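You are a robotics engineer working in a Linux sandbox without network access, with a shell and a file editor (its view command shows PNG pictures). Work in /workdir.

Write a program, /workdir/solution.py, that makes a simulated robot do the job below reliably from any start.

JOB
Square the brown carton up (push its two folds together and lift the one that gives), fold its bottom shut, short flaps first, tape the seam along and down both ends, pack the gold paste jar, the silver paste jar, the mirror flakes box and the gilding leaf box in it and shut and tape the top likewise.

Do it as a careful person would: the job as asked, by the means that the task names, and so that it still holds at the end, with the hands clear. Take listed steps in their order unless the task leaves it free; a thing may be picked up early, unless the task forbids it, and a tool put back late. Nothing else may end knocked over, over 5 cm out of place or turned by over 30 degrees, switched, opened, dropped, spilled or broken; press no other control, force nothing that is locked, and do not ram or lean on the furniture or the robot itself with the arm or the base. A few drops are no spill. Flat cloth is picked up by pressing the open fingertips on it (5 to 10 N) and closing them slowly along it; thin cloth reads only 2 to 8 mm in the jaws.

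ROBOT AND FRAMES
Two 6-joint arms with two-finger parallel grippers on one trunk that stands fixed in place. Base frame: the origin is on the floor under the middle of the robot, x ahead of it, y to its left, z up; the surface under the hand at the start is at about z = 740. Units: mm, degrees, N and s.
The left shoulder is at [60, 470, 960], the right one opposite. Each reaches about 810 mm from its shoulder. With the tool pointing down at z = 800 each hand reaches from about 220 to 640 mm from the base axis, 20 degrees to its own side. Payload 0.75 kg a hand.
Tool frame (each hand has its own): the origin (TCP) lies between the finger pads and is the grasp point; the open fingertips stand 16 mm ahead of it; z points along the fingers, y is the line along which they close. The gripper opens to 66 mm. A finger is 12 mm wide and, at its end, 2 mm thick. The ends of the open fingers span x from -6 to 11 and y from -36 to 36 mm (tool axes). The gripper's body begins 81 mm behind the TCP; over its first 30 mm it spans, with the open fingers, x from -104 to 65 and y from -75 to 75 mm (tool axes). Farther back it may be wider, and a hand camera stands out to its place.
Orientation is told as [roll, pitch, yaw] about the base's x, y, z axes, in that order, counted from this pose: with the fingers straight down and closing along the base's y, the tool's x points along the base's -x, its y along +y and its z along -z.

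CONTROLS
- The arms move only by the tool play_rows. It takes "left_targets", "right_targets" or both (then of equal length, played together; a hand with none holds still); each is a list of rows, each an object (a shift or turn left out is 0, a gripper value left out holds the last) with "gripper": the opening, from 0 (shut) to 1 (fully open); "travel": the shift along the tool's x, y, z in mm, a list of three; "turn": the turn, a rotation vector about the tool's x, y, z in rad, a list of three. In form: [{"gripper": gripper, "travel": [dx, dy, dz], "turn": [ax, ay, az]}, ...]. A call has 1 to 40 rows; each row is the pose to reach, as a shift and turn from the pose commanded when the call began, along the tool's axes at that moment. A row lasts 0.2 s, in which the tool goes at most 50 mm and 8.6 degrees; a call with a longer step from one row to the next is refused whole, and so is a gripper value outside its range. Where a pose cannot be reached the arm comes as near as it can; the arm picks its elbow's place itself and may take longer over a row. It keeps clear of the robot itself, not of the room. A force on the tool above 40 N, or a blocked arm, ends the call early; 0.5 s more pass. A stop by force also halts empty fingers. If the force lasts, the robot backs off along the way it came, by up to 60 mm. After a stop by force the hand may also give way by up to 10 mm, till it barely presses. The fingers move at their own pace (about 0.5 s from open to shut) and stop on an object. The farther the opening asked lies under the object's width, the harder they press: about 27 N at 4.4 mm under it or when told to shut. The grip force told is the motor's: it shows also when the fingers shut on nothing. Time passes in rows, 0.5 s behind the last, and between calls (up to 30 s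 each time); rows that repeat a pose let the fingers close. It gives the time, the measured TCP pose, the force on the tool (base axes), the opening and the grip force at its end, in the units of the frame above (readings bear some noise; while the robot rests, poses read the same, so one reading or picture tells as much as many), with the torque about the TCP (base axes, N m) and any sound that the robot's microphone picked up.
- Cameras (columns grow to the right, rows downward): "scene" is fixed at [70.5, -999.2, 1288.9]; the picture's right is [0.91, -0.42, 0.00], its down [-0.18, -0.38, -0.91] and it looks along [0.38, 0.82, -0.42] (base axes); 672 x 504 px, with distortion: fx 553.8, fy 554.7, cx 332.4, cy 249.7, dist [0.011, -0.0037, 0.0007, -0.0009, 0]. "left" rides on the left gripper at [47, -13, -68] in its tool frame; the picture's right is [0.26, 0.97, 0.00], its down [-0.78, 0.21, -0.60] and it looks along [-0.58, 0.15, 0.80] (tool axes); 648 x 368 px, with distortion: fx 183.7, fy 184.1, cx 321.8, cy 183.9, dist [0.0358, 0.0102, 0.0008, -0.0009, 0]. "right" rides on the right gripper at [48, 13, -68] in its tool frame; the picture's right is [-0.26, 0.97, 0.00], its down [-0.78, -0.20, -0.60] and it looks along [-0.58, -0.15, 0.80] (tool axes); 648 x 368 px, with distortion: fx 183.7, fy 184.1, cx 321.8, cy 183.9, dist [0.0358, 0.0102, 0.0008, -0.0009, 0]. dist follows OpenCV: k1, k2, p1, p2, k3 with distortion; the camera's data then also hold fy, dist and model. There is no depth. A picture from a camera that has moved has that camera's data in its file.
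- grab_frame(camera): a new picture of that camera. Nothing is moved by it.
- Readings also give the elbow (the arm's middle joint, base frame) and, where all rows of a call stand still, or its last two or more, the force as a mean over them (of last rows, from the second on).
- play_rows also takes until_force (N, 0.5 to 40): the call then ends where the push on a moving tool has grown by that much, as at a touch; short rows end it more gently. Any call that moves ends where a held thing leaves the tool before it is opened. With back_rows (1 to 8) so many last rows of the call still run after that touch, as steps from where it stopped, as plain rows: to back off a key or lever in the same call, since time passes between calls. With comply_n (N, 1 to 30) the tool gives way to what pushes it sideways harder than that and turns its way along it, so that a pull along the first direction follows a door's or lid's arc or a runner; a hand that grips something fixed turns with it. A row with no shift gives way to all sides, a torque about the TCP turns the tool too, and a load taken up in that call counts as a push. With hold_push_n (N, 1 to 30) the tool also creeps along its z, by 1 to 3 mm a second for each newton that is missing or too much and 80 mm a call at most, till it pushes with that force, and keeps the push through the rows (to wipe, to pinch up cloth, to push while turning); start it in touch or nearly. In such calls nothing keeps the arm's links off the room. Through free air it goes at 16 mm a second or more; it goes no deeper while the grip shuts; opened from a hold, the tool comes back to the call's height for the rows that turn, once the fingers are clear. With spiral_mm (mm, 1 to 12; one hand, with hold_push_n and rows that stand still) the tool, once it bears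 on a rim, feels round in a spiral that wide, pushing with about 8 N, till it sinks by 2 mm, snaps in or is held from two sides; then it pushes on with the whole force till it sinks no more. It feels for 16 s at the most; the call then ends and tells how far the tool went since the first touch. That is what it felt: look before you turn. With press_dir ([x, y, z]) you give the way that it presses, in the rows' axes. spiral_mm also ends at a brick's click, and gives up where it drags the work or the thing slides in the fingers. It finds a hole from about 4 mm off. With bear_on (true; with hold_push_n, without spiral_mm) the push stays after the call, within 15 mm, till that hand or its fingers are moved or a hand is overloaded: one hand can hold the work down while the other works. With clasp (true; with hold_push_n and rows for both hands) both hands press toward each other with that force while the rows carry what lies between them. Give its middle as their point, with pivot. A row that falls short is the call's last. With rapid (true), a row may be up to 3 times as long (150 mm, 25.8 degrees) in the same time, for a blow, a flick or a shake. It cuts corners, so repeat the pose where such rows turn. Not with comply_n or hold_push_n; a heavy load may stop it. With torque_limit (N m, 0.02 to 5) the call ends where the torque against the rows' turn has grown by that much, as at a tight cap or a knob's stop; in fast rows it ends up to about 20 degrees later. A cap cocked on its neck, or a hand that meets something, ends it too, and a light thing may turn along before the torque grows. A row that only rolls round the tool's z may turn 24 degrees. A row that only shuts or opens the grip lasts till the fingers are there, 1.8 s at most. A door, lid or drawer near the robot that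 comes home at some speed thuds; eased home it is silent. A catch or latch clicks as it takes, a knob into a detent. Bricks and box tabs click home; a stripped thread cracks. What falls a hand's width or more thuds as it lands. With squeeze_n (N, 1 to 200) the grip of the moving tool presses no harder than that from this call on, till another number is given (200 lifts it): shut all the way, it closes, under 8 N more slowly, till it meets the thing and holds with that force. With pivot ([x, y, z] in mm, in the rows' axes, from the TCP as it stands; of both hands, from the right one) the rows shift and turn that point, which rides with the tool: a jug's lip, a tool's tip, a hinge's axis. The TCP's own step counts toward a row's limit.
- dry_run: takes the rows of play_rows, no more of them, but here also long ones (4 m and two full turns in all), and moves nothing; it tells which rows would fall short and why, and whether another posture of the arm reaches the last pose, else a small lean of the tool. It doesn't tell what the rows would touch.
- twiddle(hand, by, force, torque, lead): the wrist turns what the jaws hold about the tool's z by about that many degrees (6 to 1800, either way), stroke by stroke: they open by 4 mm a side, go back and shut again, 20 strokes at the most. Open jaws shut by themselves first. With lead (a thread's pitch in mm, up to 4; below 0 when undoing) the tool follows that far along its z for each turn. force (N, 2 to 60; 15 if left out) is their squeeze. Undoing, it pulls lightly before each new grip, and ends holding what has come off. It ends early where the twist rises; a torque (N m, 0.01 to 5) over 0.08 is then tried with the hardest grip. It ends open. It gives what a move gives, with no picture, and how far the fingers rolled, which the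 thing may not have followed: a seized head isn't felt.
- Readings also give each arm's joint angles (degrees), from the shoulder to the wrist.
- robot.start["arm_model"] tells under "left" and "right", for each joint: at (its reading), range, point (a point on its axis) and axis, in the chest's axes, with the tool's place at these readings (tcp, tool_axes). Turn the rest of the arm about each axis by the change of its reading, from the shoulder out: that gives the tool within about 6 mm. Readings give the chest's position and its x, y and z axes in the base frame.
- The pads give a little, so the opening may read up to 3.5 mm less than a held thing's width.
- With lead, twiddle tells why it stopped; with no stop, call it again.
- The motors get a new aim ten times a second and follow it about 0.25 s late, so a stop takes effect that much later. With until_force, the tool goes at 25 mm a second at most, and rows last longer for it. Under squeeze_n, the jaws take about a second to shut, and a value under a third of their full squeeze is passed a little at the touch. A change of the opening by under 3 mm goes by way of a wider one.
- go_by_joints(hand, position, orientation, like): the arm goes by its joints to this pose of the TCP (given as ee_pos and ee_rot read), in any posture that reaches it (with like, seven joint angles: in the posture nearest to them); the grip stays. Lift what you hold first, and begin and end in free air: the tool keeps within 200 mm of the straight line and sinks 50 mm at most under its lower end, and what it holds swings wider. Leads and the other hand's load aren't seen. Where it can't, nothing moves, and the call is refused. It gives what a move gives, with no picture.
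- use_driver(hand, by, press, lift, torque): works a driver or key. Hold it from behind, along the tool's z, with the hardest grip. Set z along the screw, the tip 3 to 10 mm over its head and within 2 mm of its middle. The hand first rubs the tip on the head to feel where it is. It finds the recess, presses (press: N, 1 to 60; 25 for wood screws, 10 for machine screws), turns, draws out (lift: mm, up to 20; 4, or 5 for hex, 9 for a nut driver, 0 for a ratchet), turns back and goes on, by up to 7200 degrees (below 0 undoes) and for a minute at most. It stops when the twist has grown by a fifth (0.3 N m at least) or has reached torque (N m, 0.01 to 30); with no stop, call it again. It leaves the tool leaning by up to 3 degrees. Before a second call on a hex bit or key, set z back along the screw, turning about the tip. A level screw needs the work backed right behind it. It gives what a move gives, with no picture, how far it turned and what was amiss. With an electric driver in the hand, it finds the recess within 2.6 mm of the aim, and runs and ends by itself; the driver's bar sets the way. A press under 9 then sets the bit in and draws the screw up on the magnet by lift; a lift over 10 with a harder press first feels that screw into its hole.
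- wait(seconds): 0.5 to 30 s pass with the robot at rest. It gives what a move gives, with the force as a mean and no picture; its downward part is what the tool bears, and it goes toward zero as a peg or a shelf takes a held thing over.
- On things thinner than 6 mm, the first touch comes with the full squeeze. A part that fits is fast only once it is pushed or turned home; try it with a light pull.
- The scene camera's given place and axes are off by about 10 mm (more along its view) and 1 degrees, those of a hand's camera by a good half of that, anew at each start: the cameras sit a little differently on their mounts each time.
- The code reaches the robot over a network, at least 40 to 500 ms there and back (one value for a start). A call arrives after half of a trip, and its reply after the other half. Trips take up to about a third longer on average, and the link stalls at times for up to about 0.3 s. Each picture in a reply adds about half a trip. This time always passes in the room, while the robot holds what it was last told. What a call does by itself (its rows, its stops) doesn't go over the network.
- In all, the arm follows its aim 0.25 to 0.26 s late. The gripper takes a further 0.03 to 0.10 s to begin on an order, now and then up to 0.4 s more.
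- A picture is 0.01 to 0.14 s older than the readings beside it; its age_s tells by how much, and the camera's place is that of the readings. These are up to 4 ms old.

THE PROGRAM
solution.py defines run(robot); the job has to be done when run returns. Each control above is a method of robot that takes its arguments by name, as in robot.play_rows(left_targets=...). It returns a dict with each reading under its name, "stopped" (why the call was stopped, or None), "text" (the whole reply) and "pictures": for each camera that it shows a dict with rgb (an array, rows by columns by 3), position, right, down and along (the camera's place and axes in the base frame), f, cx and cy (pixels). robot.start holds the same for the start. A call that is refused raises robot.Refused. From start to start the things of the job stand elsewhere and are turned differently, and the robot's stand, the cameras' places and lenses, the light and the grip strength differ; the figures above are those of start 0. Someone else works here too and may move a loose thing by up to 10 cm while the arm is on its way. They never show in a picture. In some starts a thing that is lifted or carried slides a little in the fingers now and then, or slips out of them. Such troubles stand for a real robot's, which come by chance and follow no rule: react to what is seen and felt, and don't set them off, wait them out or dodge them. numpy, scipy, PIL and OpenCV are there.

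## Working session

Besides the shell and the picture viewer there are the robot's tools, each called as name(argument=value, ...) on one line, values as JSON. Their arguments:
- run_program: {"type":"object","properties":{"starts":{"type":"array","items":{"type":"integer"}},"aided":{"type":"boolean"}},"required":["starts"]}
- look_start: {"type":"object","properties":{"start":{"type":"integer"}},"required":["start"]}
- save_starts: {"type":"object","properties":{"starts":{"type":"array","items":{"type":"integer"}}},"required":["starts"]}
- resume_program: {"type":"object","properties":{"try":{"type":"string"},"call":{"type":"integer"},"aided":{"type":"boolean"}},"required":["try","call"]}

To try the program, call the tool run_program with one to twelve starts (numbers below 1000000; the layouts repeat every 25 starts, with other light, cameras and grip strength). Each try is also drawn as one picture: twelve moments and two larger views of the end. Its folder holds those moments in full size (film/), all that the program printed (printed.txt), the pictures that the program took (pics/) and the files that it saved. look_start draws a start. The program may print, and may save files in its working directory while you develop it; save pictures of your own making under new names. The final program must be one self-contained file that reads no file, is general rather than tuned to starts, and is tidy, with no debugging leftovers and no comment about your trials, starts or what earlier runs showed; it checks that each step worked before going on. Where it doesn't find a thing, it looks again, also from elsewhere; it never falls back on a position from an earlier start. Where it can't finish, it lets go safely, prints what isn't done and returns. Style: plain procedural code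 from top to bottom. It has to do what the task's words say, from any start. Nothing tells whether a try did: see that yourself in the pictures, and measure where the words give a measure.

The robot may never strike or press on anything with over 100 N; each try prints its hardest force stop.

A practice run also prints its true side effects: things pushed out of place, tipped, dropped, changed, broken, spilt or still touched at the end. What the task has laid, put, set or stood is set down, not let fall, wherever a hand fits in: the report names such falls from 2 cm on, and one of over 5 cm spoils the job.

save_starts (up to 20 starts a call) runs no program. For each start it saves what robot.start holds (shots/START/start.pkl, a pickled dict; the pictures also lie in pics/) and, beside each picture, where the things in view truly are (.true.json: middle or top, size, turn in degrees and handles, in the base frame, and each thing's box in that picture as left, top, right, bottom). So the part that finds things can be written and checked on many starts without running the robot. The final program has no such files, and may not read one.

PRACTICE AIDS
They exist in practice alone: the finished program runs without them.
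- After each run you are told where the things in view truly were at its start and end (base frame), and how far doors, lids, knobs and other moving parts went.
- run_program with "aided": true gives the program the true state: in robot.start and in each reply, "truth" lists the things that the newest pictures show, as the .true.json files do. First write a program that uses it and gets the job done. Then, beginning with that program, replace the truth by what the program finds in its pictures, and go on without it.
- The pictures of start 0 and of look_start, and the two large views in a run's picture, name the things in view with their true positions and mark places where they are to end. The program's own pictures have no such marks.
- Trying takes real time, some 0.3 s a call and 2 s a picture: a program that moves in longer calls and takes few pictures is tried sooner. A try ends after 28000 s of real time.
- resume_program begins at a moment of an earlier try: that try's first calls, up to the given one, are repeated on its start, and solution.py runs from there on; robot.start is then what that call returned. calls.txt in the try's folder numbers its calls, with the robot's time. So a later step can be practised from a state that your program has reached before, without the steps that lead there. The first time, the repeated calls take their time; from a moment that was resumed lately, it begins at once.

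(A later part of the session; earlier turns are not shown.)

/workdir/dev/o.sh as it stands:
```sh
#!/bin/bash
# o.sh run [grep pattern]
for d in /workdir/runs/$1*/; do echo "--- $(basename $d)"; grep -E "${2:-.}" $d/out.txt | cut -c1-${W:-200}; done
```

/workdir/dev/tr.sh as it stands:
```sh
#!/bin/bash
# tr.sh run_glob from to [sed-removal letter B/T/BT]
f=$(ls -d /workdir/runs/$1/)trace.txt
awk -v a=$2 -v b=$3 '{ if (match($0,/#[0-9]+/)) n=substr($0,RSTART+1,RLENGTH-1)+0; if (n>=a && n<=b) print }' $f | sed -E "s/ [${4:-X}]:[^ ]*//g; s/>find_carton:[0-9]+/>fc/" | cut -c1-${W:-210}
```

run_program(starts=[149,128,140,143,131,125,133,139,142,146], aided=true)

```text
start 149: the program ran to its end; ended at 1051 s after 516 calls; force stops 0; side effects: none; picture: runs/057_start149/film.png
truly, at the start (base frame, mm): brown carton middle [484.0, -133.0, 742.0], turned -78.0 degrees; gold paste jar middle [410.0, 146.0, 758.0], turned 35.0 degrees; brown carton inside top [445.0, -142.0, 813.0], turned -78.0 degrees; silver paste jar middle [496.0, 236.0, 758.0], turned -112.0 degrees; mirror flakes box middle [504.0, 99.0, 757.0], turned -111.0 degrees; gilding leaf box middle [636.0, 87.0, 754.0], turned -11.0 degrees; brown carton left bottom flap middle [402.0, -120.0, 748.0], turned to 0.0 degrees (shut 90.0, open 0.0); brown carton front bottom flap middle [405.0, -151.0, 742.0], turned to 0.0 degrees (shut 90.0, open 0.0); brown carton left wall middle [478.0, -104.0, 748.0], turned to 2.0 degrees (shut 90.0, open 0.0); brown carton left top flap middle [553.0, -87.0, 748.0], turned to 0.0 degrees (shut 90.0, open 0.0); brown carton back bottom flap middle [435.0, -287.0, 751.0], turned to 0.0 degrees (shut 90.0, open 0.0); brown carton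 right bottom flap middle [445.0, -316.0, 744.0], turned to -0.0 degrees (shut 90.0, open 0.0); brown carton front top flap middle [563.0, -116.0, 742.0], turned to 0.0 degrees (shut 90.0, open 0.0); brown carton back wall middle [514.0, -270.0, 751.0], turned to 178.0 degrees (shut 90.0, open 0.0); brown carton right wall middle [521.0, -299.0, 744.0], turned to 2.0 degrees (shut 90.0, open 0.0)
truly, at the end (base frame, mm): brown carton middle [381.0, 44.0, 787.0], turned -10.0 degrees; brown carton left wall middle [267.0, -10.0, 787.0], turned to 90.9 degrees (shut 90.0, open 0.0); brown carton left top flap middle [302.0, -16.0, 829.0], turned to 90.0 degrees (shut 90.0, open 0.0); brown carton back top flap middle [360.0, -62.0, 833.0], turned to 90.0 degrees (shut 90.0, open 0.0); brown carton front top flap middle [375.0, 8.0, 833.0], turned to 90.3 degrees (shut 90.0, open 0.0); brown carton back wall middle [354.0, -98.0, 787.0], turned to 89.1 degrees (shut 90.0, open 0.0); brown carton back bottom flap middle [360.0, -62.0, 742.0], turned to 90.0 degrees (shut 90.0, open 0.0); brown carton right wall middle [468.0, -45.0, 787.0], turned to 90.9 degrees (shut 90.0, open 0.0)
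truly, parts that move: brown carton left bottom flap turns from 90 (shut) to 0 (open) degrees: 0 at the start, 0 to 152.4 on the way, 89.7 at the end; brown carton front bottom flap turns from 90 (shut) to 0 (open) degrees: 0 at the start, 0 to 90.4 on the way, 90 at the end; brown carton left wall turns from 90 (shut) to 0 (open) degrees: 2 at the start, 2 to 135 on the way, 90.9 at the end; brown carton left top flap turns from 90 (shut) to 0 (open) degrees: 0 at the start, 0 to 128.2 on the way, 90 at the end; brown carton back bottom flap turns from 90 (shut) to 0 (open) degrees: 0 at the start, -10.2 to 90.4 on the way, 90 at the end; brown carton right bottom flap turns from 90 (shut) to 0 (open) degrees: -0 at the start, -0 to 153 on the way, 89.7 at the end; brown carton front top flap turns from 90 (shut) to 0 (open) degrees: 0 at the start, -97.2 to 90.3 on the way, 90.3 at the end; brown carton back wall turns from 90 (shut) to 0 (open) degrees: 178 at the start, 45 to 178 on the way, 89.1 at the end

start 128: the program ran to its end; ended at 582 s after 274 calls; force stops 0; side effects: none; picture: runs/057_start128/film.png
truly, at the start (base frame, mm): brown carton middle [456.0, -247.0, 742.0], turned -28.0 degrees; gold paste jar middle [372.0, -47.0, 758.0], turned 172.0 degrees; brown carton inside top [437.0, -282.0, 813.0], turned -28.0 degrees; silver paste jar middle [566.0, -46.0, 758.0], turned 27.0 degrees; mirror flakes box middle [453.0, -38.0, 757.0], turned -89.0 degrees; gilding leaf box middle [463.0, 127.0, 754.0], turned -19.0 degrees; brown carton left top flap middle [465.0, -164.0, 748.0], turned to 0.0 degrees (shut 90.0, open 0.0); brown carton left bottom flap middle [393.0, -302.0, 748.0], turned to 0.0 degrees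 (shut 90.0, open 0.0); brown carton front bottom flap middle [418.0, -319.0, 742.0], turned to 0.0 degrees (shut 90.0, open 0.0); brown carton front top flap middle [493.0, -175.0, 742.0], turned to 0.0 degrees (shut 90.0, open 0.0); brown carton back bottom flap middle [542.0, -384.0, 751.0], turned to 0.0 degrees (shut 90.0, open 0.0); brown carton left wall middle [429.0, -233.0, 748.0], turned to 2.0 degrees (shut 90.0, open 0.0); red tape gun middle [501.0, -562.0, 769.0], turned 20.0 degrees; brown carton right bottom flap middle [571.0, -394.0, 744.0], turned to -0.0 degrees (shut 90.0, open 0.0); brown carton back wall middle [580.0, -312.0, 751.0], turned to 178.0 degrees (shut 90.0, open 0.0); brown carton back top flap middle [617.0, -240.0, 751.0], turned to 0.0 degrees (shut 90.0, open 0.0)
truly, at the end (base frame, mm): brown carton middle [354.0, 90.0, 856.0], turned 155.0 degrees; brown carton inside top [324.0, 25.0, 896.0], turned 155.0 degrees; silver paste jar middle [589.0, -125.0, 758.0], turned 19.0 degrees; mirror flakes box middle [563.0, 199.0, 757.0], turned -28.0 degrees; gilding leaf box middle [484.0, 149.0, 754.0], turned -36.0 degrees; brown carton right wall middle [231.0, 68.0, 856.0], turned to 89.8 degrees (shut 90.0, open 0.0); brown carton right bottom flap middle [263.0, 53.0, 899.0], turned to 89.4 degrees (shut 90.0, open 0.0); brown carton right top flap middle [232.0, 68.0, 779.0], turned to 1.3 degrees (shut 90.0, open 0.0); brown carton back bottom flap middle [305.0, -15.0, 924.0], turned to 52.2 degrees (shut 90.0, open 0.0); brown carton front bottom flap middle [342.0, 64.0, 924.0], turned to 52.2 degrees (shut 90.0, open 0.0); brown carton back wall middle [293.0, -40.0, 856.0], turned to 90.2 degrees (shut 90.0, open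 0.0); brown carton back top flap middle [293.0, -40.0, 775.0], turned to 0.4 degrees (shut 90.0, open 0.0); brown carton left bottom flap middle [383.0, -3.0, 899.0], turned to 89.2 degrees (shut 90.0, open 0.0); brown carton front top flap middle [354.0, 89.0, 775.0], turned to 1.1 degrees (shut 90.0, open 0.0); brown carton left wall middle [416.0, -18.0, 856.0], turned to 89.8 degrees (shut 90.0, open 0.0); brown carton left top flap middle [416.0, -18.0, 779.0], turned to 0.0 degrees (shut 90.0, open 0.0)
truly, parts that move: brown carton left top flap turns from 90 (shut) to 0 (open) degrees: 0 at the start, 0 to 0 on the way, 0 at the end; brown carton left bottom flap turns from 90 (shut) to 0 (open) degrees: 0 at the start, 0 to 152.4 on the way, 89.2 at the end; brown carton front bottom flap turns from 90 (shut) to 0 (open) degrees: 0 at the start, -0.2 to 90.3 on the way, 52.2 at the end; brown carton front top flap turns from 90 (shut) to 0 (open) degrees: 0 at the start, 0 to 2.1 on the way, 1.1 at the end; brown carton back bottom flap turns from 90 (shut) to 0 (open) degrees: 0 at the start, -9.4 to 90.3 on the way, 52.2 at the end; brown carton left wall turns from 90 (shut) to 0 (open) degrees: 2 at the start, 2 to 135 on the way, 89.8 at the end; brown carton right bottom flap turns from 90 (shut) to 0 (open) degrees: -0 at the start, -0 to 151.7 on the way, 89.4 at the end; brown carton back wall turns from 90 (shut) to 0 (open) degrees: 178 at the start, 45 to 178 on the way, 90.2 at the end
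Stopped: the right hand can't reach [279. -77. 861.]. Not done: tape the bottom, turn it over, open the top, pack the gold paste jar, pack the silver paste jar, pack the mirror flakes box, pack the gilding leaf box, fold the top shut, tape the top.

start 140: the program ran to its end; ended at 937 s after 590 calls; force stops 0; side effects: none; picture: runs/057_start140/film.png
truly, at the start (base frame, mm): brown carton middle [361.0, -93.0, 742.0], turned -103.0 degrees; gold paste jar middle [306.0, 98.0, 758.0], turned -125.0 degrees; brown carton inside top [322.0, -84.0, 813.0], turned -103.0 degrees; silver paste jar middle [406.0, 68.0, 758.0], turned -105.0 degrees; mirror flakes box middle [576.0, 168.0, 757.0], turned -172.0 degrees; gilding leaf box middle [598.0, -18.0, 754.0], turned 166.0 degrees; brown carton back wall middle [330.0, -229.0, 751.0], turned to 178.0 degrees (shut 90.0, open 0.0); brown carton back top flap middle [409.0, -247.0, 751.0], turned to 0.0 degrees (shut 90.0, open 0.0); brown carton front top flap middle [440.0, -111.0, 742.0], turned to 0.0 degrees (shut 90.0, open 0.0); brown carton left wall middle [368.0, -63.0, 748.0], turned to 2.0 degrees (shut 90.0, open 0.0); brown carton left top flap middle [443.0, -81.0, 748.0], turned to 0.0 degrees (shut 90.0, open 0.0); brown carton back bottom flap middle [251.0, -211.0, 751.0], turned to 0.0 degrees (shut 90.0, open 0.0); brown carton front bottom flap middle [282.0, -75.0, 742.0], turned to 0.0 degrees (shut 90.0, open 0.0); brown carton left bottom flap middle [292.0, -46.0, 748.0], turned to 0.0 degrees (shut 90.0, open 0.0); red tape gun middle [425.0, -416.0, 769.0], turned 2.0 degrees
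truly, at the end (base frame, mm): brown carton middle [384.0, 41.0, 787.0], turned -12.0 degrees; brown carton left wall middle [270.0, -8.0, 787.0], turned to 90.1 degrees (shut 90.0, open 0.0); brown carton left top flap middle [305.0, -16.0, 829.0], turned to 90.0 degrees (shut 90.0, open 0.0); brown carton back top flap middle [362.0, -64.0, 833.0], turned to 90.0 degrees (shut 90.0, open 0.0); brown carton front top flap middle [377.0, 6.0, 833.0], turned to 90.3 degrees (shut 90.0, open 0.0); brown carton back wall middle [355.0, -99.0, 787.0], turned to 89.9 degrees (shut 90.0, open 0.0); brown carton right top flap middle [434.0, -42.0, 829.0], turned to 90.0 degrees (shut 90.0, open 0.0); brown carton right wall middle [469.0, -50.0, 787.0], turned to 90.1 degrees (shut 90.0, open 0.0)
truly, parts that move: brown carton back wall turns from 90 (shut) to 0 (open) degrees: 178 at the start, 45 to 178 on the way, 89.9 at the end; brown carton back top flap turns from 90 (shut) to 0 (open) degrees: 0 at the start, -102.3 to 90.3 on the way, 90 at the end; brown carton front top flap turns from 90 (shut) to 0 (open) degrees: 0 at the start, -94.6 to 90.3 on the way, 90.3 at the end; brown carton left wall turns from 90 (shut) to 0 (open) degrees: 2 at the start, 2 to 135 on the way, 90.1 at the end; brown carton left top flap turns from 90 (shut) to 0 (open) degrees: 0 at the start, 0 to 128.1 on the way, 90 at the end; brown carton back bottom flap turns from 90 (shut) to 0 (open) degrees: 0 at the start, -9.1 to 90.4 on the way, 90 at the end; brown carton front bottom flap turns from 90 (shut) to 0 (open) degrees: 0 at the start, -0.1 to 90.4 on the way, 90 at the end; brown carton left bottom flap turns from 90 (shut) to 0 (open) degrees: 0 at the start, 0 to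 151 on the way, 89.7 at the end

start 143: the program ran to its end; ended at 410 s after 264 calls; force stops 0; side effects: none; picture: runs/057_start143/film.png
truly, at the start (base frame, mm): brown carton middle [431.0, -283.0, 742.0], turned -62.0 degrees; gold paste jar middle [350.0, -65.0, 758.0], turned 168.0 degrees; brown carton inside top [397.0, -302.0, 813.0], turned -62.0 degrees; silver paste jar middle [467.0, -95.0, 758.0], turned 41.0 degrees; mirror flakes box middle [619.0, -156.0, 757.0], turned -67.0 degrees; gilding leaf box middle [578.0, 51.0, 754.0], turned -100.0 degrees; brown carton left bottom flap middle [349.0, -294.0, 748.0], turned to 0.0 degrees (shut 90.0, open 0.0); brown carton front bottom flap middle [360.0, -322.0, 742.0], turned to 0.0 degrees (shut 90.0, open 0.0); brown carton back bottom flap middle [426.0, -445.0, 751.0], turned to 0.0 degrees (shut 90.0, open 0.0); brown carton left wall middle [417.0, -257.0, 748.0], turned to 2.0 degrees (shut 90.0, open 0.0); brown carton right bottom flap middle [444.0, -470.0, 744.0], turned to -0.0 degrees (shut 90.0, open 0.0); brown carton back wall middle [498.0, -407.0, 751.0], turned to 178.0 degrees (shut 90.0, open 0.0); brown carton left top flap middle [485.0, -220.0, 748.0], turned to 0.0 degrees (shut 90.0, open 0.0); brown carton front top flap middle [503.0, -245.0, 742.0], turned to 0.0 degrees (shut 90.0, open 0.0); brown carton back top flap middle [569.0, -368.0, 751.0], turned to 0.0 degrees (shut 90.0, open 0.0); brown carton right top flap middle [580.0, -397.0, 744.0], turned to -0.0 degrees (shut 90.0, open 0.0)
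truly, at the end (base frame, mm): brown carton middle [367.0, 37.0, 856.0], turned 151.0 degrees; gold paste jar middle [650.0, -339.0, 758.0], turned 126.0 degrees; brown carton inside top [332.0, -26.0, 896.0], turned 151.0 degrees; silver paste jar middle [615.0, -257.0, 758.0], turned 19.0 degrees; mirror flakes box middle [619.0, -156.0, 757.0], turned -67.0 degrees; gilding leaf box middle [542.0, 87.0, 754.0], turned -95.0 degrees; brown carton right wall middle [243.0, 24.0, 856.0], turned to 90.4 degrees (shut 90.0, open 0.0); brown carton right bottom flap middle [274.0, 7.0, 897.0], turned to 91.3 degrees (shut 90.0, open 0.0); brown carton right top flap middle [244.0, 23.0, 779.0], turned to 1.2 degrees (shut 90.0, open 0.0); brown carton back bottom flap middle [311.0, -65.0, 924.0], turned to 52.0 degrees (shut 90.0, open 0.0); brown carton front bottom flap middle [353.0, 12.0, 924.0], turned to 52.0 degrees (shut 90.0, open 0.0); brown carton back wall middle [297.0, -89.0, 856.0], turned to 89.6 degrees (shut 90.0, open 0.0); brown carton back top flap middle [297.0, -89.0, 775.0], turned to 0.3 degrees (shut 90.0, open 0.0); brown carton left bottom flap middle [389.0, -59.0, 898.0], turned to 90.9 degrees (shut 90.0, open 0.0); brown carton front top flap middle [366.0, 36.0, 775.0], turned to 1.6 degrees (shut 90.0, open 0.0); brown carton left wall middle [421.0, -76.0, 856.0], turned to 90.4 degrees (shut 90.0, open 0.0)
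truly, parts that move: brown carton left bottom flap turns from 90 (shut) to 0 (open) degrees: 0 at the start, 0 to 157.8 on the way, 90.9 at the end; brown carton front bottom flap turns from 90 (shut) to 0 (open) degrees: 0 at the start, -2.2 to 90.4 on the way, 52 at the end; brown carton back bottom flap turns from 90 (shut) to 0 (open) degrees: 0 at the start, -9.7 to 90.4 on the way, 52 at the end; brown carton left wall turns from 90 (shut) to 0 (open) degrees: 2 at the start, 2 to 135 on the way, 90.4 at the end; brown carton right bottom flap turns from 90 (shut) to 0 (open) degrees: -0 at the start, -0 to 156 on the way, 91.3 at the end; brown carton back wall turns from 90 (shut) to 0 (open) degrees: 178 at the start, 45 to 178 on the way, 89.6 at the end; brown carton left top flap turns from 90 (shut) to 0 (open) degrees: 0 at the start, 0 to 0 on the way, 0 at the end; brown carton front top flap turns from 90 (shut) to 0 (open) degrees: 0 at the start, 0 to 3.6 on the way, 1.6 at the end
Stopped: the right hand can't reach [ 275. -127.  861.]. Not done: tape the bottom, turn it over, open the top, pack the gold paste jar, pack the silver paste jar, pack the mirror flakes box, pack the gilding leaf box, fold the top shut, tape the top.

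start 131: the program ran to its end; ended at 865 s after 505 calls; force stops 0; side effects: none; picture: runs/057_start131/film.png
truly, at the start (base frame, mm): brown carton middle [387.0, -180.0, 742.0], turned -67.0 degrees; gold paste jar middle [207.0, -32.0, 758.0], turned 5.0 degrees; brown carton inside top [351.0, -196.0, 813.0], turned -67.0 degrees; silver paste jar middle [500.0, 97.0, 758.0], turned 88.0 degrees; mirror flakes box middle [301.0, 57.0, 757.0], turned 0.0 degrees; gilding leaf box middle [523.0, -6.0, 754.0], turned 17.0 degrees; brown carton left top flap middle [447.0, -122.0, 748.0], turned to 0.0 degrees (shut 90.0, open 0.0); brown carton left wall middle [375.0, -153.0, 748.0], turned to 2.0 degrees (shut 90.0, open 0.0); brown carton back bottom flap middle [367.0, -341.0, 751.0], turned to 0.0 degrees (shut 90.0, open 0.0); brown carton left bottom flap middle [304.0, -183.0, 748.0], turned to 0.0 degrees (shut 90.0, open 0.0); brown carton front bottom flap middle [312.0, -212.0, 742.0], turned to 0.0 degrees (shut 90.0, open 0.0); brown carton back wall middle [442.0, -309.0, 751.0], turned to 178.0 degrees (shut 90.0, open 0.0); brown carton front top flap middle [462.0, -148.0, 742.0], turned to 0.0 degrees (shut 90.0, open 0.0); brown carton right bottom flap middle [382.0, -367.0, 744.0], turned to -0.0 degrees (shut 90.0, open 0.0); brown carton right wall middle [454.0, -337.0, 744.0], turned to 2.0 degrees (shut 90.0, open 0.0); brown carton back top flap middle [517.0, -277.0, 751.0], turned to 0.0 degrees (shut 90.0, open 0.0)
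truly, at the end (base frame, mm): brown carton middle [385.0, 42.0, 787.0], turned -10.0 degrees; brown carton left wall middle [270.0, -10.0, 787.0], turned to 91.3 degrees (shut 90.0, open 0.0); brown carton left top flap middle [305.0, -17.0, 829.0], turned to 89.9 degrees (shut 90.0, open 0.0); brown carton back top flap middle [362.0, -63.0, 833.0], turned to 90.2 degrees (shut 90.0, open 0.0); brown carton front top flap middle [379.0, 7.0, 833.0], turned to 90.3 degrees (shut 90.0, open 0.0); brown carton back wall middle [356.0, -98.0, 787.0], turned to 88.7 degrees (shut 90.0, open 0.0); brown carton back bottom flap middle [362.0, -63.0, 742.0], turned to 90.0 degrees (shut 90.0, open 0.0); brown carton right wall middle [471.0, -47.0, 787.0], turned to 91.3 degrees (shut 90.0, open 0.0)
truly, parts that move: brown carton left top flap turns from 90 (shut) to 0 (open) degrees: 0 at the start, 0 to 127.7 on the way, 89.9 at the end; brown carton left wall turns from 90 (shut) to 0 (open) degrees: 2 at the start, 2 to 135 on the way, 91.3 at the end; brown carton back bottom flap turns from 90 (shut) to 0 (open) degrees: 0 at the start, -10.1 to 90.4 on the way, 90 at the end; brown carton left bottom flap turns from 90 (shut) to 0 (open) degrees: 0 at the start, 0 to 154.5 on the way, 89.7 at the end; brown carton front bottom flap turns from 90 (shut) to 0 (open) degrees: 0 at the start, 0 to 90.3 on the way, 90 at the end; brown carton back wall turns from 90 (shut) to 0 (open) degrees: 178 at the start, 45 to 178 on the way, 88.7 at the end; brown carton front top flap turns from 90 (shut) to 0 (open) degrees: 0 at the start, -95.1 to 90.3 on the way, 90.3 at the end; brown carton right bottom flap turns from 90 (shut) to 0 (open) degrees: -0 at the start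, -0 to 156.2 on the way, 89.7 at the end

start 125: the program ran to its end; ended at 943 s after 559 calls; force stops 0; side effects: none; picture: runs/057_start125/film.png
truly, at the start (base frame, mm): brown carton middle [331.0, -67.0, 742.0], turned -74.0 degrees; gold paste jar middle [598.0, 205.0, 758.0], turned -50.0 degrees; brown carton inside top [293.0, -78.0, 813.0], turned -74.0 degrees; silver paste jar middle [368.0, 260.0, 758.0], turned -60.0 degrees; mirror flakes box middle [598.0, 105.0, 757.0], turned -165.0 degrees; gilding leaf box middle [406.0, 113.0, 754.0], turned -152.0 degrees; brown carton left top flap middle [397.0, -17.0, 748.0], turned to 0.0 degrees (shut 90.0, open 0.0); brown carton left wall middle [323.0, -38.0, 748.0], turned to 2.0 degrees (shut 90.0, open 0.0); brown carton back wall middle [371.0, -202.0, 751.0], turned to 178.0 degrees (shut 90.0, open 0.0); brown carton left bottom flap middle [248.0, -60.0, 748.0], turned to 0.0 degrees (shut 90.0, open 0.0); brown carton front bottom flap middle [253.0, -90.0, 742.0], turned to 0.0 degrees (shut 90.0, open 0.0); brown carton back bottom flap middle [293.0, -224.0, 751.0], turned to 0.0 degrees (shut 90.0, open 0.0); brown carton front top flap middle [409.0, -44.0, 742.0], turned to 0.0 degrees (shut 90.0, open 0.0); brown carton back top flap middle [449.0, -179.0, 751.0], turned to 0.0 degrees (shut 90.0, open 0.0); brown carton right wall middle [379.0, -231.0, 744.0], turned to 2.0 degrees (shut 90.0, open 0.0); brown carton right bottom flap middle [305.0, -252.0, 744.0], turned to -0.0 degrees (shut 90.0, open 0.0)
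truly, at the end (base frame, mm): brown carton middle [377.0, 35.0, 787.0], turned -9.0 degrees; brown carton left wall middle [265.0, -19.0, 787.0], turned to 89.9 degrees (shut 90.0, open 0.0); brown carton left top flap middle [301.0, -25.0, 829.0], turned to 90.0 degrees (shut 90.0, open 0.0); brown carton back top flap middle [360.0, -71.0, 833.0], turned to 89.9 degrees (shut 90.0, open 0.0); brown carton front top flap middle [372.0, 0.0, 833.0], turned to 90.3 degrees (shut 90.0, open 0.0); brown carton back wall middle [354.0, -107.0, 787.0], turned to 90.1 degrees (shut 90.0, open 0.0); brown carton right top flap middle [431.0, -46.0, 829.0], turned to 90.0 degrees (shut 90.0, open 0.0)
truly, parts that move: brown carton left top flap turns from 90 (shut) to 0 (open) degrees: 0 at the start, 0 to 128 on the way, 90 at the end; brown carton left wall turns from 90 (shut) to 0 (open) degrees: 2 at the start, 2 to 135 on the way, 89.9 at the end; brown carton back wall turns from 90 (shut) to 0 (open) degrees: 178 at the start, 45 to 178 on the way, 90.1 at the end; brown carton left bottom flap turns from 90 (shut) to 0 (open) degrees: 0 at the start, 0 to 150.6 on the way, 89.7 at the end; brown carton front bottom flap turns from 90 (shut) to 0 (open) degrees: 0 at the start, 0 to 90.4 on the way, 90 at the end; brown carton back bottom flap turns from 90 (shut) to 0 (open) degrees: 0 at the start, -11.3 to 90.4 on the way, 90 at the end; brown carton front top flap turns from 90 (shut) to 0 (open) degrees: 0 at the start, -93.9 to 90.3 on the way, 90.3 at the end; brown carton back top flap turns from 90 (shut) to 0 (open) degrees: 0 at the start, -97.2 to 90.3 on the way, 89.9 at the end

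start 133: the program ran to its end; ended at 930 s after 558 calls; force stops 0; side effects: none; picture: runs/057_start133/film.png
truly, at the start (base frame, mm): brown carton middle [405.0, -260.0, 742.0], turned -90.0 degrees; gold paste jar middle [430.0, 67.0, 758.0], turned 121.0 degrees; brown carton inside top [365.0, -260.0, 813.0], turned -90.0 degrees; silver paste jar middle [321.0, 92.0, 758.0], turned -31.0 degrees; mirror flakes box middle [533.0, 46.0, 757.0], turned -21.0 degrees; gilding leaf box middle [593.0, -94.0, 754.0], turned -74.0 degrees; brown carton back wall middle [405.0, -400.0, 751.0], turned to 178.0 degrees (shut 90.0, open 0.0); brown carton back top flap middle [486.0, -400.0, 751.0], turned to 0.0 degrees (shut 90.0, open 0.0); brown carton back bottom flap middle [324.0, -400.0, 751.0], turned to 0.0 degrees (shut 90.0, open 0.0); brown carton right bottom flap middle [328.0, -430.0, 744.0], turned to -0.0 degrees (shut 90.0, open 0.0); brown carton front top flap middle [486.0, -260.0, 742.0], turned to 0.0 degrees (shut 90.0, open 0.0); brown carton left wall middle [405.0, -230.0, 748.0], turned to 2.0 degrees (shut 90.0, open 0.0); brown carton left top flap middle [482.0, -230.0, 748.0], turned to 0.0 degrees (shut 90.0, open 0.0); brown carton front bottom flap middle [324.0, -260.0, 742.0], turned to 0.0 degrees (shut 90.0, open 0.0); brown carton left bottom flap middle [328.0, -230.0, 748.0], turned to 0.0 degrees (shut 90.0, open 0.0); red tape gun middle [439.0, -626.0, 769.0], turned 10.0 degrees
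truly, at the end (base frame, mm): brown carton middle [390.0, 37.0, 787.0], turned -18.0 degrees; gold paste jar middle [444.0, -20.0, 765.0], turned 152.0 degrees; brown carton inside top [368.0, -31.0, 748.0], turned -18.0 degrees; silver paste jar middle [587.0, -366.0, 758.0], turned -85.0 degrees; mirror flakes box middle [533.0, 46.0, 757.0], turned -21.0 degrees; gilding leaf box middle [594.0, -276.0, 754.0], turned -160.0 degrees; brown carton left top flap middle [271.0, 0.0, 865.0], turned to -0.0 degrees (shut 90.0, open 0.0); brown carton left wall middle [271.0, 0.0, 787.0], turned to 89.9 degrees (shut 90.0, open 0.0); brown carton left bottom flap middle [305.0, -11.0, 746.0], turned to 90.3 degrees (shut 90.0, open 0.0); brown carton back top flap middle [336.0, -127.0, 853.0], turned to -55.7 degrees (shut 90.0, open 0.0); brown carton back wall middle [345.0, -99.0, 787.0], turned to 90.1 degrees (shut 90.0, open 0.0); brown carton back bottom flap middle [356.0, -66.0, 742.0], turned to 90.0 degrees (shut 90.0, open 0.0); brown carton front bottom flap middle [379.0, 3.0, 742.0], turned to 90.3 degrees (shut 90.0, open 0.0); brown carton front top flap middle [399.0, 65.0, 854.0], turned to -54.3 degrees (shut 90.0, open 0.0); brown carton right bottom flap middle [431.0, -52.0, 746.0], turned to 90.0 degrees (shut 90.0, open 0.0); brown carton right top flap middle [465.0, -63.0, 865.0], turned to -0.0 degrees (shut 90.0, open 0.0)
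truly, parts that move: brown carton back wall turns from 90 (shut) to 0 (open) degrees: 178 at the start, 45 to 178 on the way, 90.1 at the end; brown carton back top flap turns from 90 (shut) to 0 (open) degrees: 0 at the start, -100.1 to 0.8 on the way, -55.7 at the end; brown carton back bottom flap turns from 90 (shut) to 0 (open) degrees: 0 at the start, -9.5 to 90.5 on the way, 90 at the end; brown carton right bottom flap turns from 90 (shut) to 0 (open) degrees: -0 at the start, -0 to 154.4 on the way, 90 at the end; brown carton front top flap turns from 90 (shut) to 0 (open) degrees: 0 at the start, -98.2 to 1.8 on the way, -54.3 at the end; brown carton left wall turns from 90 (shut) to 0 (open) degrees: 2 at the start, 2 to 135 on the way, 89.9 at the end; brown carton left top flap turns from 90 (shut) to 0 (open) degrees: 0 at the start, 0 to 0 on the way, -0 at the end; brown carton front bottom flap turns from 90 (shut) to 0 (open) degrees: 0 at the start, 0 to 90.5 on the way, 90.3 at the end
Stopped: I didn't get hold of the silver paste jar. Not done: pack the silver paste jar, pack the mirror flakes box, pack the gilding leaf box, fold the top shut, tape the top.

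start 139: the program ran to its end; ended at 955 s after 582 calls; force stops 1, the hardest at 43 N; side effects: none; picture: runs/057_start139/film.png
truly, at the start (base frame, mm): brown carton middle [369.0, -242.0, 742.0], turned -85.0 degrees; gold paste jar middle [294.0, 83.0, 758.0], turned 95.0 degrees; brown carton inside top [329.0, -246.0, 813.0], turned -85.0 degrees; silver paste jar middle [585.0, -69.0, 758.0], turned -29.0 degrees; mirror flakes box middle [304.0, -37.0, 757.0], turned 141.0 degrees; gilding leaf box middle [451.0, 38.0, 754.0], turned -98.0 degrees; brown carton back wall middle [381.0, -382.0, 751.0], turned to 178.0 degrees (shut 90.0, open 0.0); brown carton back top flap middle [462.0, -375.0, 751.0], turned to 0.0 degrees (shut 90.0, open 0.0); brown carton right wall middle [383.0, -412.0, 744.0], turned to 2.0 degrees (shut 90.0, open 0.0); brown carton back bottom flap middle [299.0, -389.0, 751.0], turned to 0.0 degrees (shut 90.0, open 0.0); brown carton right top flap middle [460.0, -405.0, 744.0], turned to -0.0 degrees (shut 90.0, open 0.0); brown carton right bottom flap middle [306.0, -418.0, 744.0], turned to -0.0 degrees (shut 90.0, open 0.0); brown carton left wall middle [366.0, -212.0, 748.0], turned to 2.0 degrees (shut 90.0, open 0.0); brown carton front top flap middle [450.0, -235.0, 742.0], turned to 0.0 degrees (shut 90.0, open 0.0); brown carton front bottom flap middle [288.0, -249.0, 742.0], turned to 0.0 degrees (shut 90.0, open 0.0); brown carton left top flap middle [443.0, -205.0, 748.0], turned to 0.0 degrees (shut 90.0, open 0.0)
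truly, at the end (base frame, mm): brown carton middle [387.0, 43.0, 787.0], turned -9.0 degrees; brown carton left wall middle [274.0, -12.0, 787.0], turned to 90.4 degrees (shut 90.0, open 0.0); brown carton left top flap middle [310.0, -18.0, 829.0], turned to 89.9 degrees (shut 90.0, open 0.0); brown carton back top flap middle [369.0, -64.0, 833.0], turned to 90.2 degrees (shut 90.0, open 0.0); brown carton front top flap middle [381.0, 8.0, 833.0], turned to 90.2 degrees (shut 90.0, open 0.0); brown carton back wall middle [363.0, -99.0, 787.0], turned to 89.6 degrees (shut 90.0, open 0.0); brown carton right wall middle [475.0, -44.0, 787.0], turned to 90.4 degrees (shut 90.0, open 0.0)
truly, parts that move: brown carton back wall turns from 90 (shut) to 0 (open) degrees: 178 at the start, 45 to 178 on the way, 89.6 at the end; brown carton back top flap turns from 90 (shut) to 0 (open) degrees: 0 at the start, -102.9 to 90.3 on the way, 90.2 at the end; brown carton right wall turns from 90 (shut) to 0 (open) degrees: 2 at the start, 2 to 135 on the way, 90.4 at the end; brown carton back bottom flap turns from 90 (shut) to 0 (open) degrees: 0 at the start, -9.3 to 90.4 on the way, 90 at the end; brown carton right top flap turns from 90 (shut) to 0 (open) degrees: -0 at the start, -0 to 129.1 on the way, 89.9 at the end; brown carton right bottom flap turns from 90 (shut) to 0 (open) degrees: -0 at the start, -0 to 153.1 on the way, 89.7 at the end; brown carton left wall turns from 90 (shut) to 0 (open) degrees: 2 at the start, 2 to 135 on the way, 90.4 at the end; brown carton front top flap turns from 90 (shut) to 0 (open) degrees: 0 at the start, -94.7 to 90.3 on the way, 90.2 at the end

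start 142: the program ran to its end; ended at 999 s after 603 calls; force stops 0; side effects: none; picture: runs/057_start142/film.png
truly, at the start (base frame, mm): brown carton middle [407.0, -251.0, 742.0], turned -60.0 degrees; gold paste jar middle [606.0, 37.0, 758.0], turned -129.0 degrees; brown carton inside top [372.0, -270.0, 813.0], turned -60.0 degrees; silver paste jar middle [477.0, 50.0, 758.0], turned -117.0 degrees; mirror flakes box middle [387.0, 71.0, 757.0], turned -84.0 degrees; gilding leaf box middle [432.0, -75.0, 754.0], turned 170.0 degrees; brown carton back bottom flap middle [406.0, -412.0, 751.0], turned to 0.0 degrees (shut 90.0, open 0.0); brown carton back wall middle [476.0, -372.0, 751.0], turned to 178.0 degrees (shut 90.0, open 0.0); brown carton front bottom flap middle [336.0, -291.0, 742.0], turned to 0.0 degrees (shut 90.0, open 0.0); brown carton left bottom flap middle [325.0, -263.0, 748.0], turned to 0.0 degrees (shut 90.0, open 0.0); brown carton left wall middle [392.0, -225.0, 748.0], turned to 2.0 degrees (shut 90.0, open 0.0); brown carton back top flap middle [547.0, -332.0, 751.0], turned to 0.0 degrees (shut 90.0, open 0.0); brown carton front top flap middle [477.0, -210.0, 742.0], turned to 0.0 degrees (shut 90.0, open 0.0); brown carton left top flap middle [459.0, -186.0, 748.0], turned to 0.0 degrees (shut 90.0, open 0.0); red tape gun middle [506.0, -585.0, 769.0], turned 6.0 degrees
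truly, at the end (base frame, mm): brown carton middle [385.0, 38.0, 787.0], turned -11.0 degrees; brown carton left wall middle [271.0, -12.0, 787.0], turned to 90.3 degrees (shut 90.0, open 0.0); brown carton left top flap middle [306.0, -20.0, 829.0], turned to 90.0 degrees (shut 90.0, open 0.0); brown carton back top flap middle [363.0, -68.0, 833.0], turned to 90.1 degrees (shut 90.0, open 0.0); brown carton front top flap middle [378.0, 3.0, 833.0], turned to 90.3 degrees (shut 90.0, open 0.0); brown carton back wall middle [356.0, -103.0, 787.0], turned to 89.7 degrees (shut 90.0, open 0.0)
truly, parts that move: brown carton back bottom flap turns from 90 (shut) to 0 (open) degrees: 0 at the start, -9.1 to 90.4 on the way, 90 at the end; brown carton back wall turns from 90 (shut) to 0 (open) degrees: 178 at the start, 45 to 178 on the way, 89.7 at the end; brown carton front bottom flap turns from 90 (shut) to 0 (open) degrees: 0 at the start, -3.2 to 90.4 on the way, 90 at the end; brown carton left bottom flap turns from 90 (shut) to 0 (open) degrees: 0 at the start, 0 to 153.1 on the way, 89.7 at the end; brown carton left wall turns from 90 (shut) to 0 (open) degrees: 2 at the start, 2 to 135 on the way, 90.3 at the end; brown carton back top flap turns from 90 (shut) to 0 (open) degrees: 0 at the start, -99.1 to 90.3 on the way, 90.1 at the end; brown carton front top flap turns from 90 (shut) to 0 (open) degrees: 0 at the start, -92.6 to 90.3 on the way, 90.3 at the end; brown carton left top flap turns from 90 (shut) to 0 (open) degrees: 0 at the start, 0 to 130.9 on the way, 90 at the end

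start 146: the program ran to its end; ended at 949 s after 573 calls; force stops 0; side effects: none; picture: runs/057_start146/film.png
truly, at the start (base frame, mm): brown carton middle [385.0, -70.0, 742.0], turned 16.0 degrees; gold paste jar middle [311.0, 218.0, 758.0], turned -85.0 degrees; brown carton inside top [396.0, -108.0, 813.0], turned 16.0 degrees; silver paste jar middle [454.0, 268.0, 758.0], turned -44.0 degrees; mirror flakes box middle [410.0, 167.0, 757.0], turned 21.0 degrees; gilding leaf box middle [525.0, 178.0, 754.0], turned -168.0 degrees; brown carton left wall middle [356.0, -78.0, 748.0], turned to 2.0 degrees (shut 90.0, open 0.0); brown carton left top flap middle [334.0, -4.0, 748.0], turned to 0.0 degrees (shut 90.0, open 0.0); brown carton front top flap middle [362.0, 8.0, 742.0], turned to 0.0 degrees (shut 90.0, open 0.0); brown carton left bottom flap middle [378.0, -153.0, 748.0], turned to 0.0 degrees (shut 90.0, open 0.0); brown carton front bottom flap middle [408.0, -148.0, 742.0], turned to 0.0 degrees (shut 90.0, open 0.0); brown carton back wall middle [519.0, -31.0, 751.0], turned to 178.0 degrees (shut 90.0, open 0.0); brown carton back top flap middle [497.0, 47.0, 751.0], turned to 0.0 degrees (shut 90.0, open 0.0); brown carton back bottom flap middle [542.0, -109.0, 751.0], turned to 0.0 degrees (shut 90.0, open 0.0); brown carton right bottom flap middle [570.0, -97.0, 744.0], turned to -0.0 degrees (shut 90.0, open 0.0); red tape gun middle [421.0, -385.0, 769.0], turned 6.0 degrees
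truly, at the end (base frame, mm): brown carton middle [380.0, 38.0, 787.0], turned -13.0 degrees; brown carton left wall middle [265.0, -9.0, 787.0], turned to 89.2 degrees (shut 90.0, open 0.0); brown carton left top flap middle [300.0, -17.0, 829.0], turned to 90.0 degrees (shut 90.0, open 0.0); brown carton back top flap middle [357.0, -68.0, 833.0], turned to 90.2 degrees (shut 90.0, open 0.0); brown carton front top flap middle [372.0, 3.0, 833.0], turned to 90.3 degrees (shut 90.0, open 0.0); brown carton back wall middle [348.0, -102.0, 787.0], turned to 90.8 degrees (shut 90.0, open 0.0); brown carton back bottom flap middle [357.0, -68.0, 742.0], turned to 90.0 degrees (shut 90.0, open 0.0); brown carton right top flap middle [429.0, -48.0, 829.0], turned to 90.0 degrees (shut 90.0, open 0.0); brown carton right wall middle [463.0, -56.0, 787.0], turned to 89.2 degrees (shut 90.0, open 0.0)
truly, parts that move: brown carton left wall turns from 90 (shut) to 0 (open) degrees: 2 at the start, 2 to 135 on the way, 89.2 at the end; brown carton left top flap turns from 90 (shut) to 0 (open) degrees: 0 at the start, 0 to 124.6 on the way, 90 at the end; brown carton front top flap turns from 90 (shut) to 0 (open) degrees: 0 at the start, -92.7 to 90.3 on the way, 90.3 at the end; brown carton left bottom flap turns from 90 (shut) to 0 (open) degrees: 0 at the start, 0 to 152.2 on the way, 89.7 at the end; brown carton front bottom flap turns from 90 (shut) to 0 (open) degrees: 0 at the start, 0 to 90.4 on the way, 90 at the end; brown carton back wall turns from 90 (shut) to 0 (open) degrees: 178 at the start, 45 to 178 on the way, 90.8 at the end; brown carton back top flap turns from 90 (shut) to 0 (open) degrees: 0 at the start, -101.2 to 90.4 on the way, 90.2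 at the end; brown carton back bottom flap turns from 90 (shut) to 0 (open) degrees: 0 at the start, -9.6 to 90.4 on the way, 90 at the end
```

```bash
cd /workdir/dev; ./o.sh 057 'TROUBLE|STOPPED|heard' | grep -v 'lay_tape:1730 snap$' | cut -c1-170 | uniq; grep -E '==|fit ' ../runs/057_start143/out.txt | sed -n '4,22p' | cut -c1-150
```

```text
--- 057_start125
#117 STOPPED shut>crease_short:1528 stopped in row 2 (right hand): the held thing left the tool; the commanded pose is now the measured one
#118 STOPPED shut>crease_short:1528 stopped (right hand): the held thing left the tool; the commanded pose is now the measured one
#119 STOPPED shut>crease_short:1528 stopped (right hand): the held thing left the tool; the commanded pose is now the measured one
#207 heard tape>lay_tape:1736 snap
#538 heard tape>lay_tape:1736 snap
--- 057_start128
TROUBLE Trouble("the right hand can't reach [279. -77. 861.]") [('tape_seam', 1749), ('bring_back', 1487), ('take_carton', 1469), ('move', 269), ('solve', 261)]
TROUBLE Trouble("the right hand can't reach [278. -78. 861.]") [('tape_seam', 1749), ('bring_back', 1487), ('take_carton', 1469), ('move', 269), ('solve', 261)]
TROUBLE Trouble("the right hand can't reach [278. -77. 861.]") [('tape_seam', 1749), ('bring_back', 1487), ('take_carton', 1469), ('move', 269), ('solve', 261)]
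TROUBLE Trouble("the right hand can't reach [279. -77. 861.]") [('tape_seam', 1749), ('bring_back', 1487), ('take_carton', 1469), ('move', 269), ('solve', 261)]
--- 057_start131
#220 heard tape>lay_tape:1736 snap
#483 heard tape>lay_tape:1736 snap
--- 057_start133
#157 STOPPED shut>crease_short:1528 stopped in row 2 (right hand): the held thing left the tool; the commanded pose is now the measured one
#256 heard tape>lay_tape:1736 snap
TROUBLE Trouble("I didn't get hold of the silver paste jar") [('pack', 1820), ('take_item', 1078)]
--- 057_start139
#182 STOPPED shut>crease_short:1528 stopped in row 1 (right hand): the held thing left the tool; the commanded pose is now the measured one
#285 heard tape>lay_tape:1736 snap
#295 STOPPED tape>put_gun_back:1655 stopped in row 2 (right hand): the force on the tool passed its limit at 43 N (the readings are from after the stop); the commanded po
TROUBLE Trouble('stopped in row 2 (right hand): the force on the tool passed its limit at 43 N (the readings are from after the stop); the commanded pose is now the measu
#559 heard tape>lay_tape:1736 snap
--- 057_start140
#132 STOPPED shut>crease_short:1528 stopped in row 2 (right hand): the held thing left the tool; the commanded pose is now the measured one
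#221 heard tape>lay_tape:1715 snap
#255 heard tape>lay_tape:1736 snap
#347 STOPPED pack>take_item:1081 stopped in row 4 (left hand): the held thing left the tool; the commanded pose is now the measured one
TROUBLE Trouble('stopped in row 4 (left hand): the held thing left the tool; the commanded pose is now the measured one') [('pack', 1820), ('take_item', 1081), ('move', 2
#565 heard tape>lay_tape:1736 snap
--- 057_start142
#189 STOPPED shut>crease_short:1528 stopped in row 2 (right hand): the held thing left the tool; the commanded pose is now the measured one
#275 heard tape>lay_tape:1736 snap
#368 STOPPED >pack:1829 stopped in row 9 (left hand): the held thing left the tool; the commanded pose is now the measured one
#368 heard >pack:1829 thud
TROUBLE Trouble('stopped in row 9 (left hand): the held thing left the tool; the commanded pose is now the measured one') [('pack', 1829), ('travel', 878), ('play', 250)]
#582 heard tape>lay_tape:1736 snap
--- 057_start143
#184 STOPPED shut>crease_short:1528 stopped in row 2 (right hand): the held thing left the tool; the commanded pose is now the measured one
TROUBLE Trouble("the right hand can't reach [ 275. -127.  861.]") [('tape_seam', 1749), ('bring_back', 1487), ('take_carton', 1469), ('move', 269), ('solve', 261)]
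--- 057_start146
#161 STOPPED shut>crease_short:1528 stopped in row 2 (right hand): the held thing left the tool; the commanded pose is now the measured one
#262 heard tape>lay_tape:1736 snap
#549 heard tape>lay_tape:1736 rip, snap
--- 057_start149
#119 STOPPED shut>crease_short:1528 stopped in row 2 (right hand): the held thing left the tool; the commanded pose is now the measured one
#218 heard tape>lay_tape:1736 snap
#495 heard tape>lay_tape:1736 snap
  #84 fit >find_carton:989 w1 [398 -184 -72 2] sh0.95 err[0.5 0.5 0.  0.1] 
  #88 fit >slide_flat:1310 w1 [397 -182 -72 2] sh0.82 err[-0.6  2.2  0.3  0.3] 
  #97 fit >find_carton:989 w1 [410 -178 -89 2] sh0.95 err[ 0.2  0.8 -0.1  0.1] 
  #101 fit >raise_fold:1331 w1 [411 -178 -89 2] sh0.82 err[ 0.4  0.9 -0.2  0. ] 
  #122 fit >find_carton:989 w1 [412 -191 -88 87] sh0.94 err[ 0.6  0.8 -0.2  0.3] 
== #122 190s stand it bottom up C[411 -191 -88 86 74 0] B:0,0,0,0 T:0,-0,0,0 
  #126 fit >stand_up:1384 w1 [411 -192 -88 91] sh0.71 err[-0.4 -0.3  0.   4.6] 
  #138 fit stan>find_carton:989 w1 [378 -27 -19 95 1 -1 -1 -3] sh0.85 err[ 0.5  0.8 -0.3  0.5] B:0,0,0,0 T:,-0,1,-1
== #138 218s fold the bottom shut C[377 -28 -19 95 116 0] B:0,0,0,0 T:,-0,1,-1 
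  #142 fit shut>fold_short:1508 w1 [376 -26 -18 96 -13 -6 -1 -1] sh0.90 err[-1.1  1.6  0.7  1.6] B:0,0,0,0 T:0,-0,1,-1
  #153 fit shut>fold>find_carton:989 w1 [379 -32 -20 93 75 73 -3 -4] sh0.89 err[0.  0.3 0.5 0.5] B:74,75,-1,-1 T:0,-0,2,-0
  #157 fit shut>crease_short:1525 w1 [378 -31 -18 95 75 73 -3 -2] sh0.92 err[-0.9  0.7  2.6  2.6] B:74,75,-1,-1 T:0,-0,2,-0
  #170 fit shut>crease_short:1525 w1 [382 -45 -18 95 75 73 -3 -4] sh0.08 err[110.4 -48.8  -7.4   7.6] B:97,74,-1,-1 T:0,1,1,0
  #175 fit shut>crea>find_carton:989 w1 [333 -33 -25 96 75 74 0 -4] sh0.51 err[4.1 0.6 8.  3.7] B:91,74,-1,-1 T:0,1,1,0
  #175 fit shut>crea>find_carton:989 w3 [329 -33 -32 92 75 71 -3 -1] sh0.91 err[-0.1  0.8  0.4  0.3] B:91,74,-1,-1 T:0,1,1,0
  #179 fit shut>crease_short:1525 w1 [329 -34 -32 92 75 71 -16 0] sh0.93 err[-0.  -0.2  0.9  0.1] B:91,74,-1,-1 T:0,1,1,0
  #194 fit shut>find_carton:989 w1 [325 -26 -29 93 88 85 -2 -3] sh0.92 err[-0.1  1.5  0.3  0.1] B:91,95,-1,-1 T:,1,0,1
  #198 fit >shut_flaps:1567 w1 [326 -26 -28 93 88 85 -2 -3] sh0.84 err[0.5 1.  1.7 0.6] B:91,95,-1,-1 T:0,1,0,1
  #208 fit shut>find_carton:989 w1 [330 -27 -29 90 88 87 50 47] sh0.91 err[-0.1  0.8  0.3  0.3] B:91,91,52,52 T:0,1,2,0
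```

```bash
cd /workdir/dev; ./tr.sh 057_start143 158 167 T; echo; n=$(grep -m1 'crease_short' ../runs/057_start128/trace.txt | sed -E 's/^#([0-9]+).*/\1/'); ./tr.sh 057_start128 $((n+4)) $((n+28)) T | grep -v '^>>' ; grep -E ' sil ' ../runs/057_start133/out.txt | head -20 | cut -c1-110
```

```text
#158 247s shut>crease_short:1526 R[479 -23 962]e[0 0 3]F[10 10 1]w45.9 q58 C[379 -32 -20 93 116 0] B:74,75,-1,-1  
#159 248s shut>crease_short:1526 R[478 -23 962]e[0 0 3]F[10 9 2]w45.9 q58 C[379 -32 -20 93 116 0] B:74,75,-1,-1  
#160 248s shut>crease_short:1526 R[478 -25 957]e[0 -1 -2]F[11 10 1]w45.9 q59 C[379 -32 -20 93 116 0] B:74,75,-1,-1  
#161 249s shut>crease_short:1527 R[479 -24 957]e[1 -1 -2]F[0 1 0]w45.9 q59 C[379 -32 -20 93 116 0] B:74,75,-1,-1  
#162 252s shut>crease_short:1527 R[478 -25 874]e[-1 -2 0]F[3 1 7]w46.2 q69 C[385 -34 -22 93 116 0] B:138,75,-1,-1  
#163 254s shut>crease_short:1528 R[477 -26 869]e[-1 -2 -5]F[1 1 3]w24.4 q69 C[376 -37 -19 93 116 0] B:158,75,-1,-1  
#164 257s shut>crease_short:1529 L[308 371 1031]e[-2 1 1]F[3 -2 0]w65.7 q114 R[477 -26 868]e[-2 -2 -6]F[1 -1 4]w25.7 q69 C[376 -39 -18 93 116 0] B:157,75,-1,-1  
#165 258s shut>crease_short:1530 R[476 -25 868]e[-2 -2 -6]F[0 1 0]w39.9 q69 C[376 -39 -18 93 116 0] B:150,75,-1,-1  
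#166 260s shut>crease_short:1531 R[477 -25 952]e[-1 -2 -7]F[-2 -1 -5]w39.6 q60 C[391 -38 -21 93 147 26] B:130,75,-1,-1  
#167 262s shut>crease_short:1525 L[308 371 1031]e[-2 1 1]F[2 0 0]w65.7 q114 R[326 30 974]e[18 -7 15]F[15 12 7]w47.2 q80 C[271 4 -11 87 136 27] B:97,74,-1,-1  

#172 355s shut>crease_short:1526 R[486 -23 958]e[1 1 0]F[-9 -9 -2]w45.8 q55 C[387 -36 -18 93 116 0] B:74,86,0,1  
#173 358s shut>crease_short:1527 R[488 -23 881]e[3 2 7]F[1 0 6]w46.4 q64 C[396 -36 -21 93 116 0] B:133,82,0,1  
#174 360s shut>crease_short:1528 R[489 -23 879]e[4 1 5]F[2 0 6]w25.8 q64 C[389 -37 -19 91 116 0] B:151,78,0,1  
#175 363s shut>crease_short:1529 L[310 369 1029]e[0 -1 -1]F[3 0 0]w65.6 q112 R[487 -23 875]e[2 1 1]F[2 3 3]w26.8 q65 C[388 -38 -18 92 116 0] B:152,78,0,1  
#176 365s shut>crease_short:1530 R[487 -23 874]e[2 1 1]F[0 -1 3]w39.2 q65 C[388 -38 -18 92 116 0] B:146,78,0,1  
#177 367s shut>crease_short:1531 R[487 -24 959]e[2 0 0]F[0 0 -5]w39.8 q55 C[404 -39 -21 93 148 28] B:127,78,0,1  
#178 369s shut>crease_short:1525 L[310 369 1030]e[0 -1 0]F[2 -1 -1]w65.6 q112 R[336 32 979]e[22 -4 21]F[14 9 8]w47.6 q76 C[280 16 -21 87 144 33] B:100,78,-0,1  
#182 373s shut>crea>fc R[330 35 977]e[15 -2 19]F[9 3 6]w66.0 q77 C[281 16 -21 87 144 33] B:100,78,-0,1  
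#183 375s shut>crea>fc L[303 123 1088]e[2 1 0]F[-4 4 -2]w65.6 q97 R[294 -179 1091]e[3 3 2]F[3 4 2]w65.8 q106 C[337 -10 -29 90 116 0] B:89,77,-0,1  
#187 385s shut>crease_short:1525 L[312 369 1030]e[2 -1 0]F[5 -2 1]w65.6 q112 R[279 74 958]e[0 2 -1]F[-3 -8 -2]w45.8 q71 C[337 -10 -29 90 116 0] B:89,77,-0,1  
#191 390s shut>crease_short:1527 R[279 76 878]e[0 3 5]F[1 2 5]w46.2 q79 C[328 -7 -27 91 119 4] B:89,136,-0,1  
#192 392s shut>crease_short:1528 R[279 76 876]e[0 3 3]F[0 -1 4]w26.8 q79 C[336 -9 -26 93 116 0] B:89,151,-0,1  
#193 395s shut>crease_short:1529 L[311 372 1029]e[1 2 -1]F[3 -2 -1]w65.6 q112 R[279 76 876]e[0 3 3]F[0 -1 4]w26.4 q79 C[336 -9 -26 93 116 0] B:89,152,-0,1  
#194 397s shut>crease_short:1530 R[279 75 875]e[0 3 2]F[0 -2 2]w39.6 q79 C[336 -9 -26 93 117 0] B:89,145,-0,1  
#195 400s shut>crease_short:1531 R[278 75 959]e[-1 3 1]F[1 0 -5]w39.4 q71 C[325 10 -25 93 131 9] B:89,93,-0,1  
#196 402s shut>fc L[260 150 1087]e[-1 -1 -1]F[-2 4 -3]w65.6 q106 R[259 -161 1089]e[1 4 1]F[2 6 0]w66.0 q107 C[321 15 -26 93 116 0] B:89,90,-0,1  
  #27 sil >survey:933 [328 90 -13] moved[0 0 0] sh0.56 err[0 1 0]
  #65 sil slid>put_>take>find:944 [328 90 -17] moved[0 0 -3] sh0.76 err[0 1 0]
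  #67 sil slid>put_>take>find:944 [328 90 -24] moved[0 0 -8] sh0.74 err[0 1 0]
  #76 sil slid>put_>find:944 [589 -370 22] moved[-1 0 12] sh0.23 err[-2 1 0]
  #79 sil slid>put_>find:944 [591 -370 10] moved[1 0 -1] sh0.46 err[0 1 0]
  #335 sil pack>take>find:944 [599 -370 7] moved[8 0 -3] sh0.26 err[8 1 0]
  #338 sil pack>take>find:944 [591 -370 10] moved[0 0 0] sh0.51 err[0 1 0]
  #340 sil pack>take>find:944 [600 -369 21] moved[9 0 12] sh0.23 err[9 1 0]
  #343 sil pack>take>find:944 [591 -369 13] moved[0 1 3] sh0.52 err[0 1 0]
  #345 sil pack>take>find:944 [589 -370 11] moved[-1 0 -2] sh0.28 err[-1 1 0]
  #348 sil pack>take>find:944 [591 -370 25] moved[1 0 12] sh0.45 err[1 1 0]
  #350 sil pack>take>find:944 [600 -368 58] moved[8 1 34] sh0.28 err[9 2 0]
  #353 sil pack>take>find:944 [591 -370 20] moved[0 0 -5] sh0.51 err[1 1 0]
  #355 sil pack>take>find:944 [590 -370 25] moved[-2 -1 5] sh0.23 err[-1 0 0]
  #358 sil pack>take>find:944 [591 -370 26] moved[0 0 6] sh0.47 err[1 1 0]
  #360 sil pack>take>find:944 [599 -369 14] moved[7 1 -12] sh0.28 err[8 2 0]
  #363 sil pack>take>find:944 [591 -370 30] moved[0 0 4] sh0.52 err[0 1 0]
  #371 sil pack>take>find:944 [600 -369 37] moved[9 1 7] sh0.23 err[9 2 0]
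  #374 sil pack>take>find:944 [591 -370 35] moved[1 0 5] sh0.48 err[1 1 0]
  #376 sil pack>take>find:944 [597 -369 22] moved[5 1 -13] sh0.16 err[6 2 0]
```

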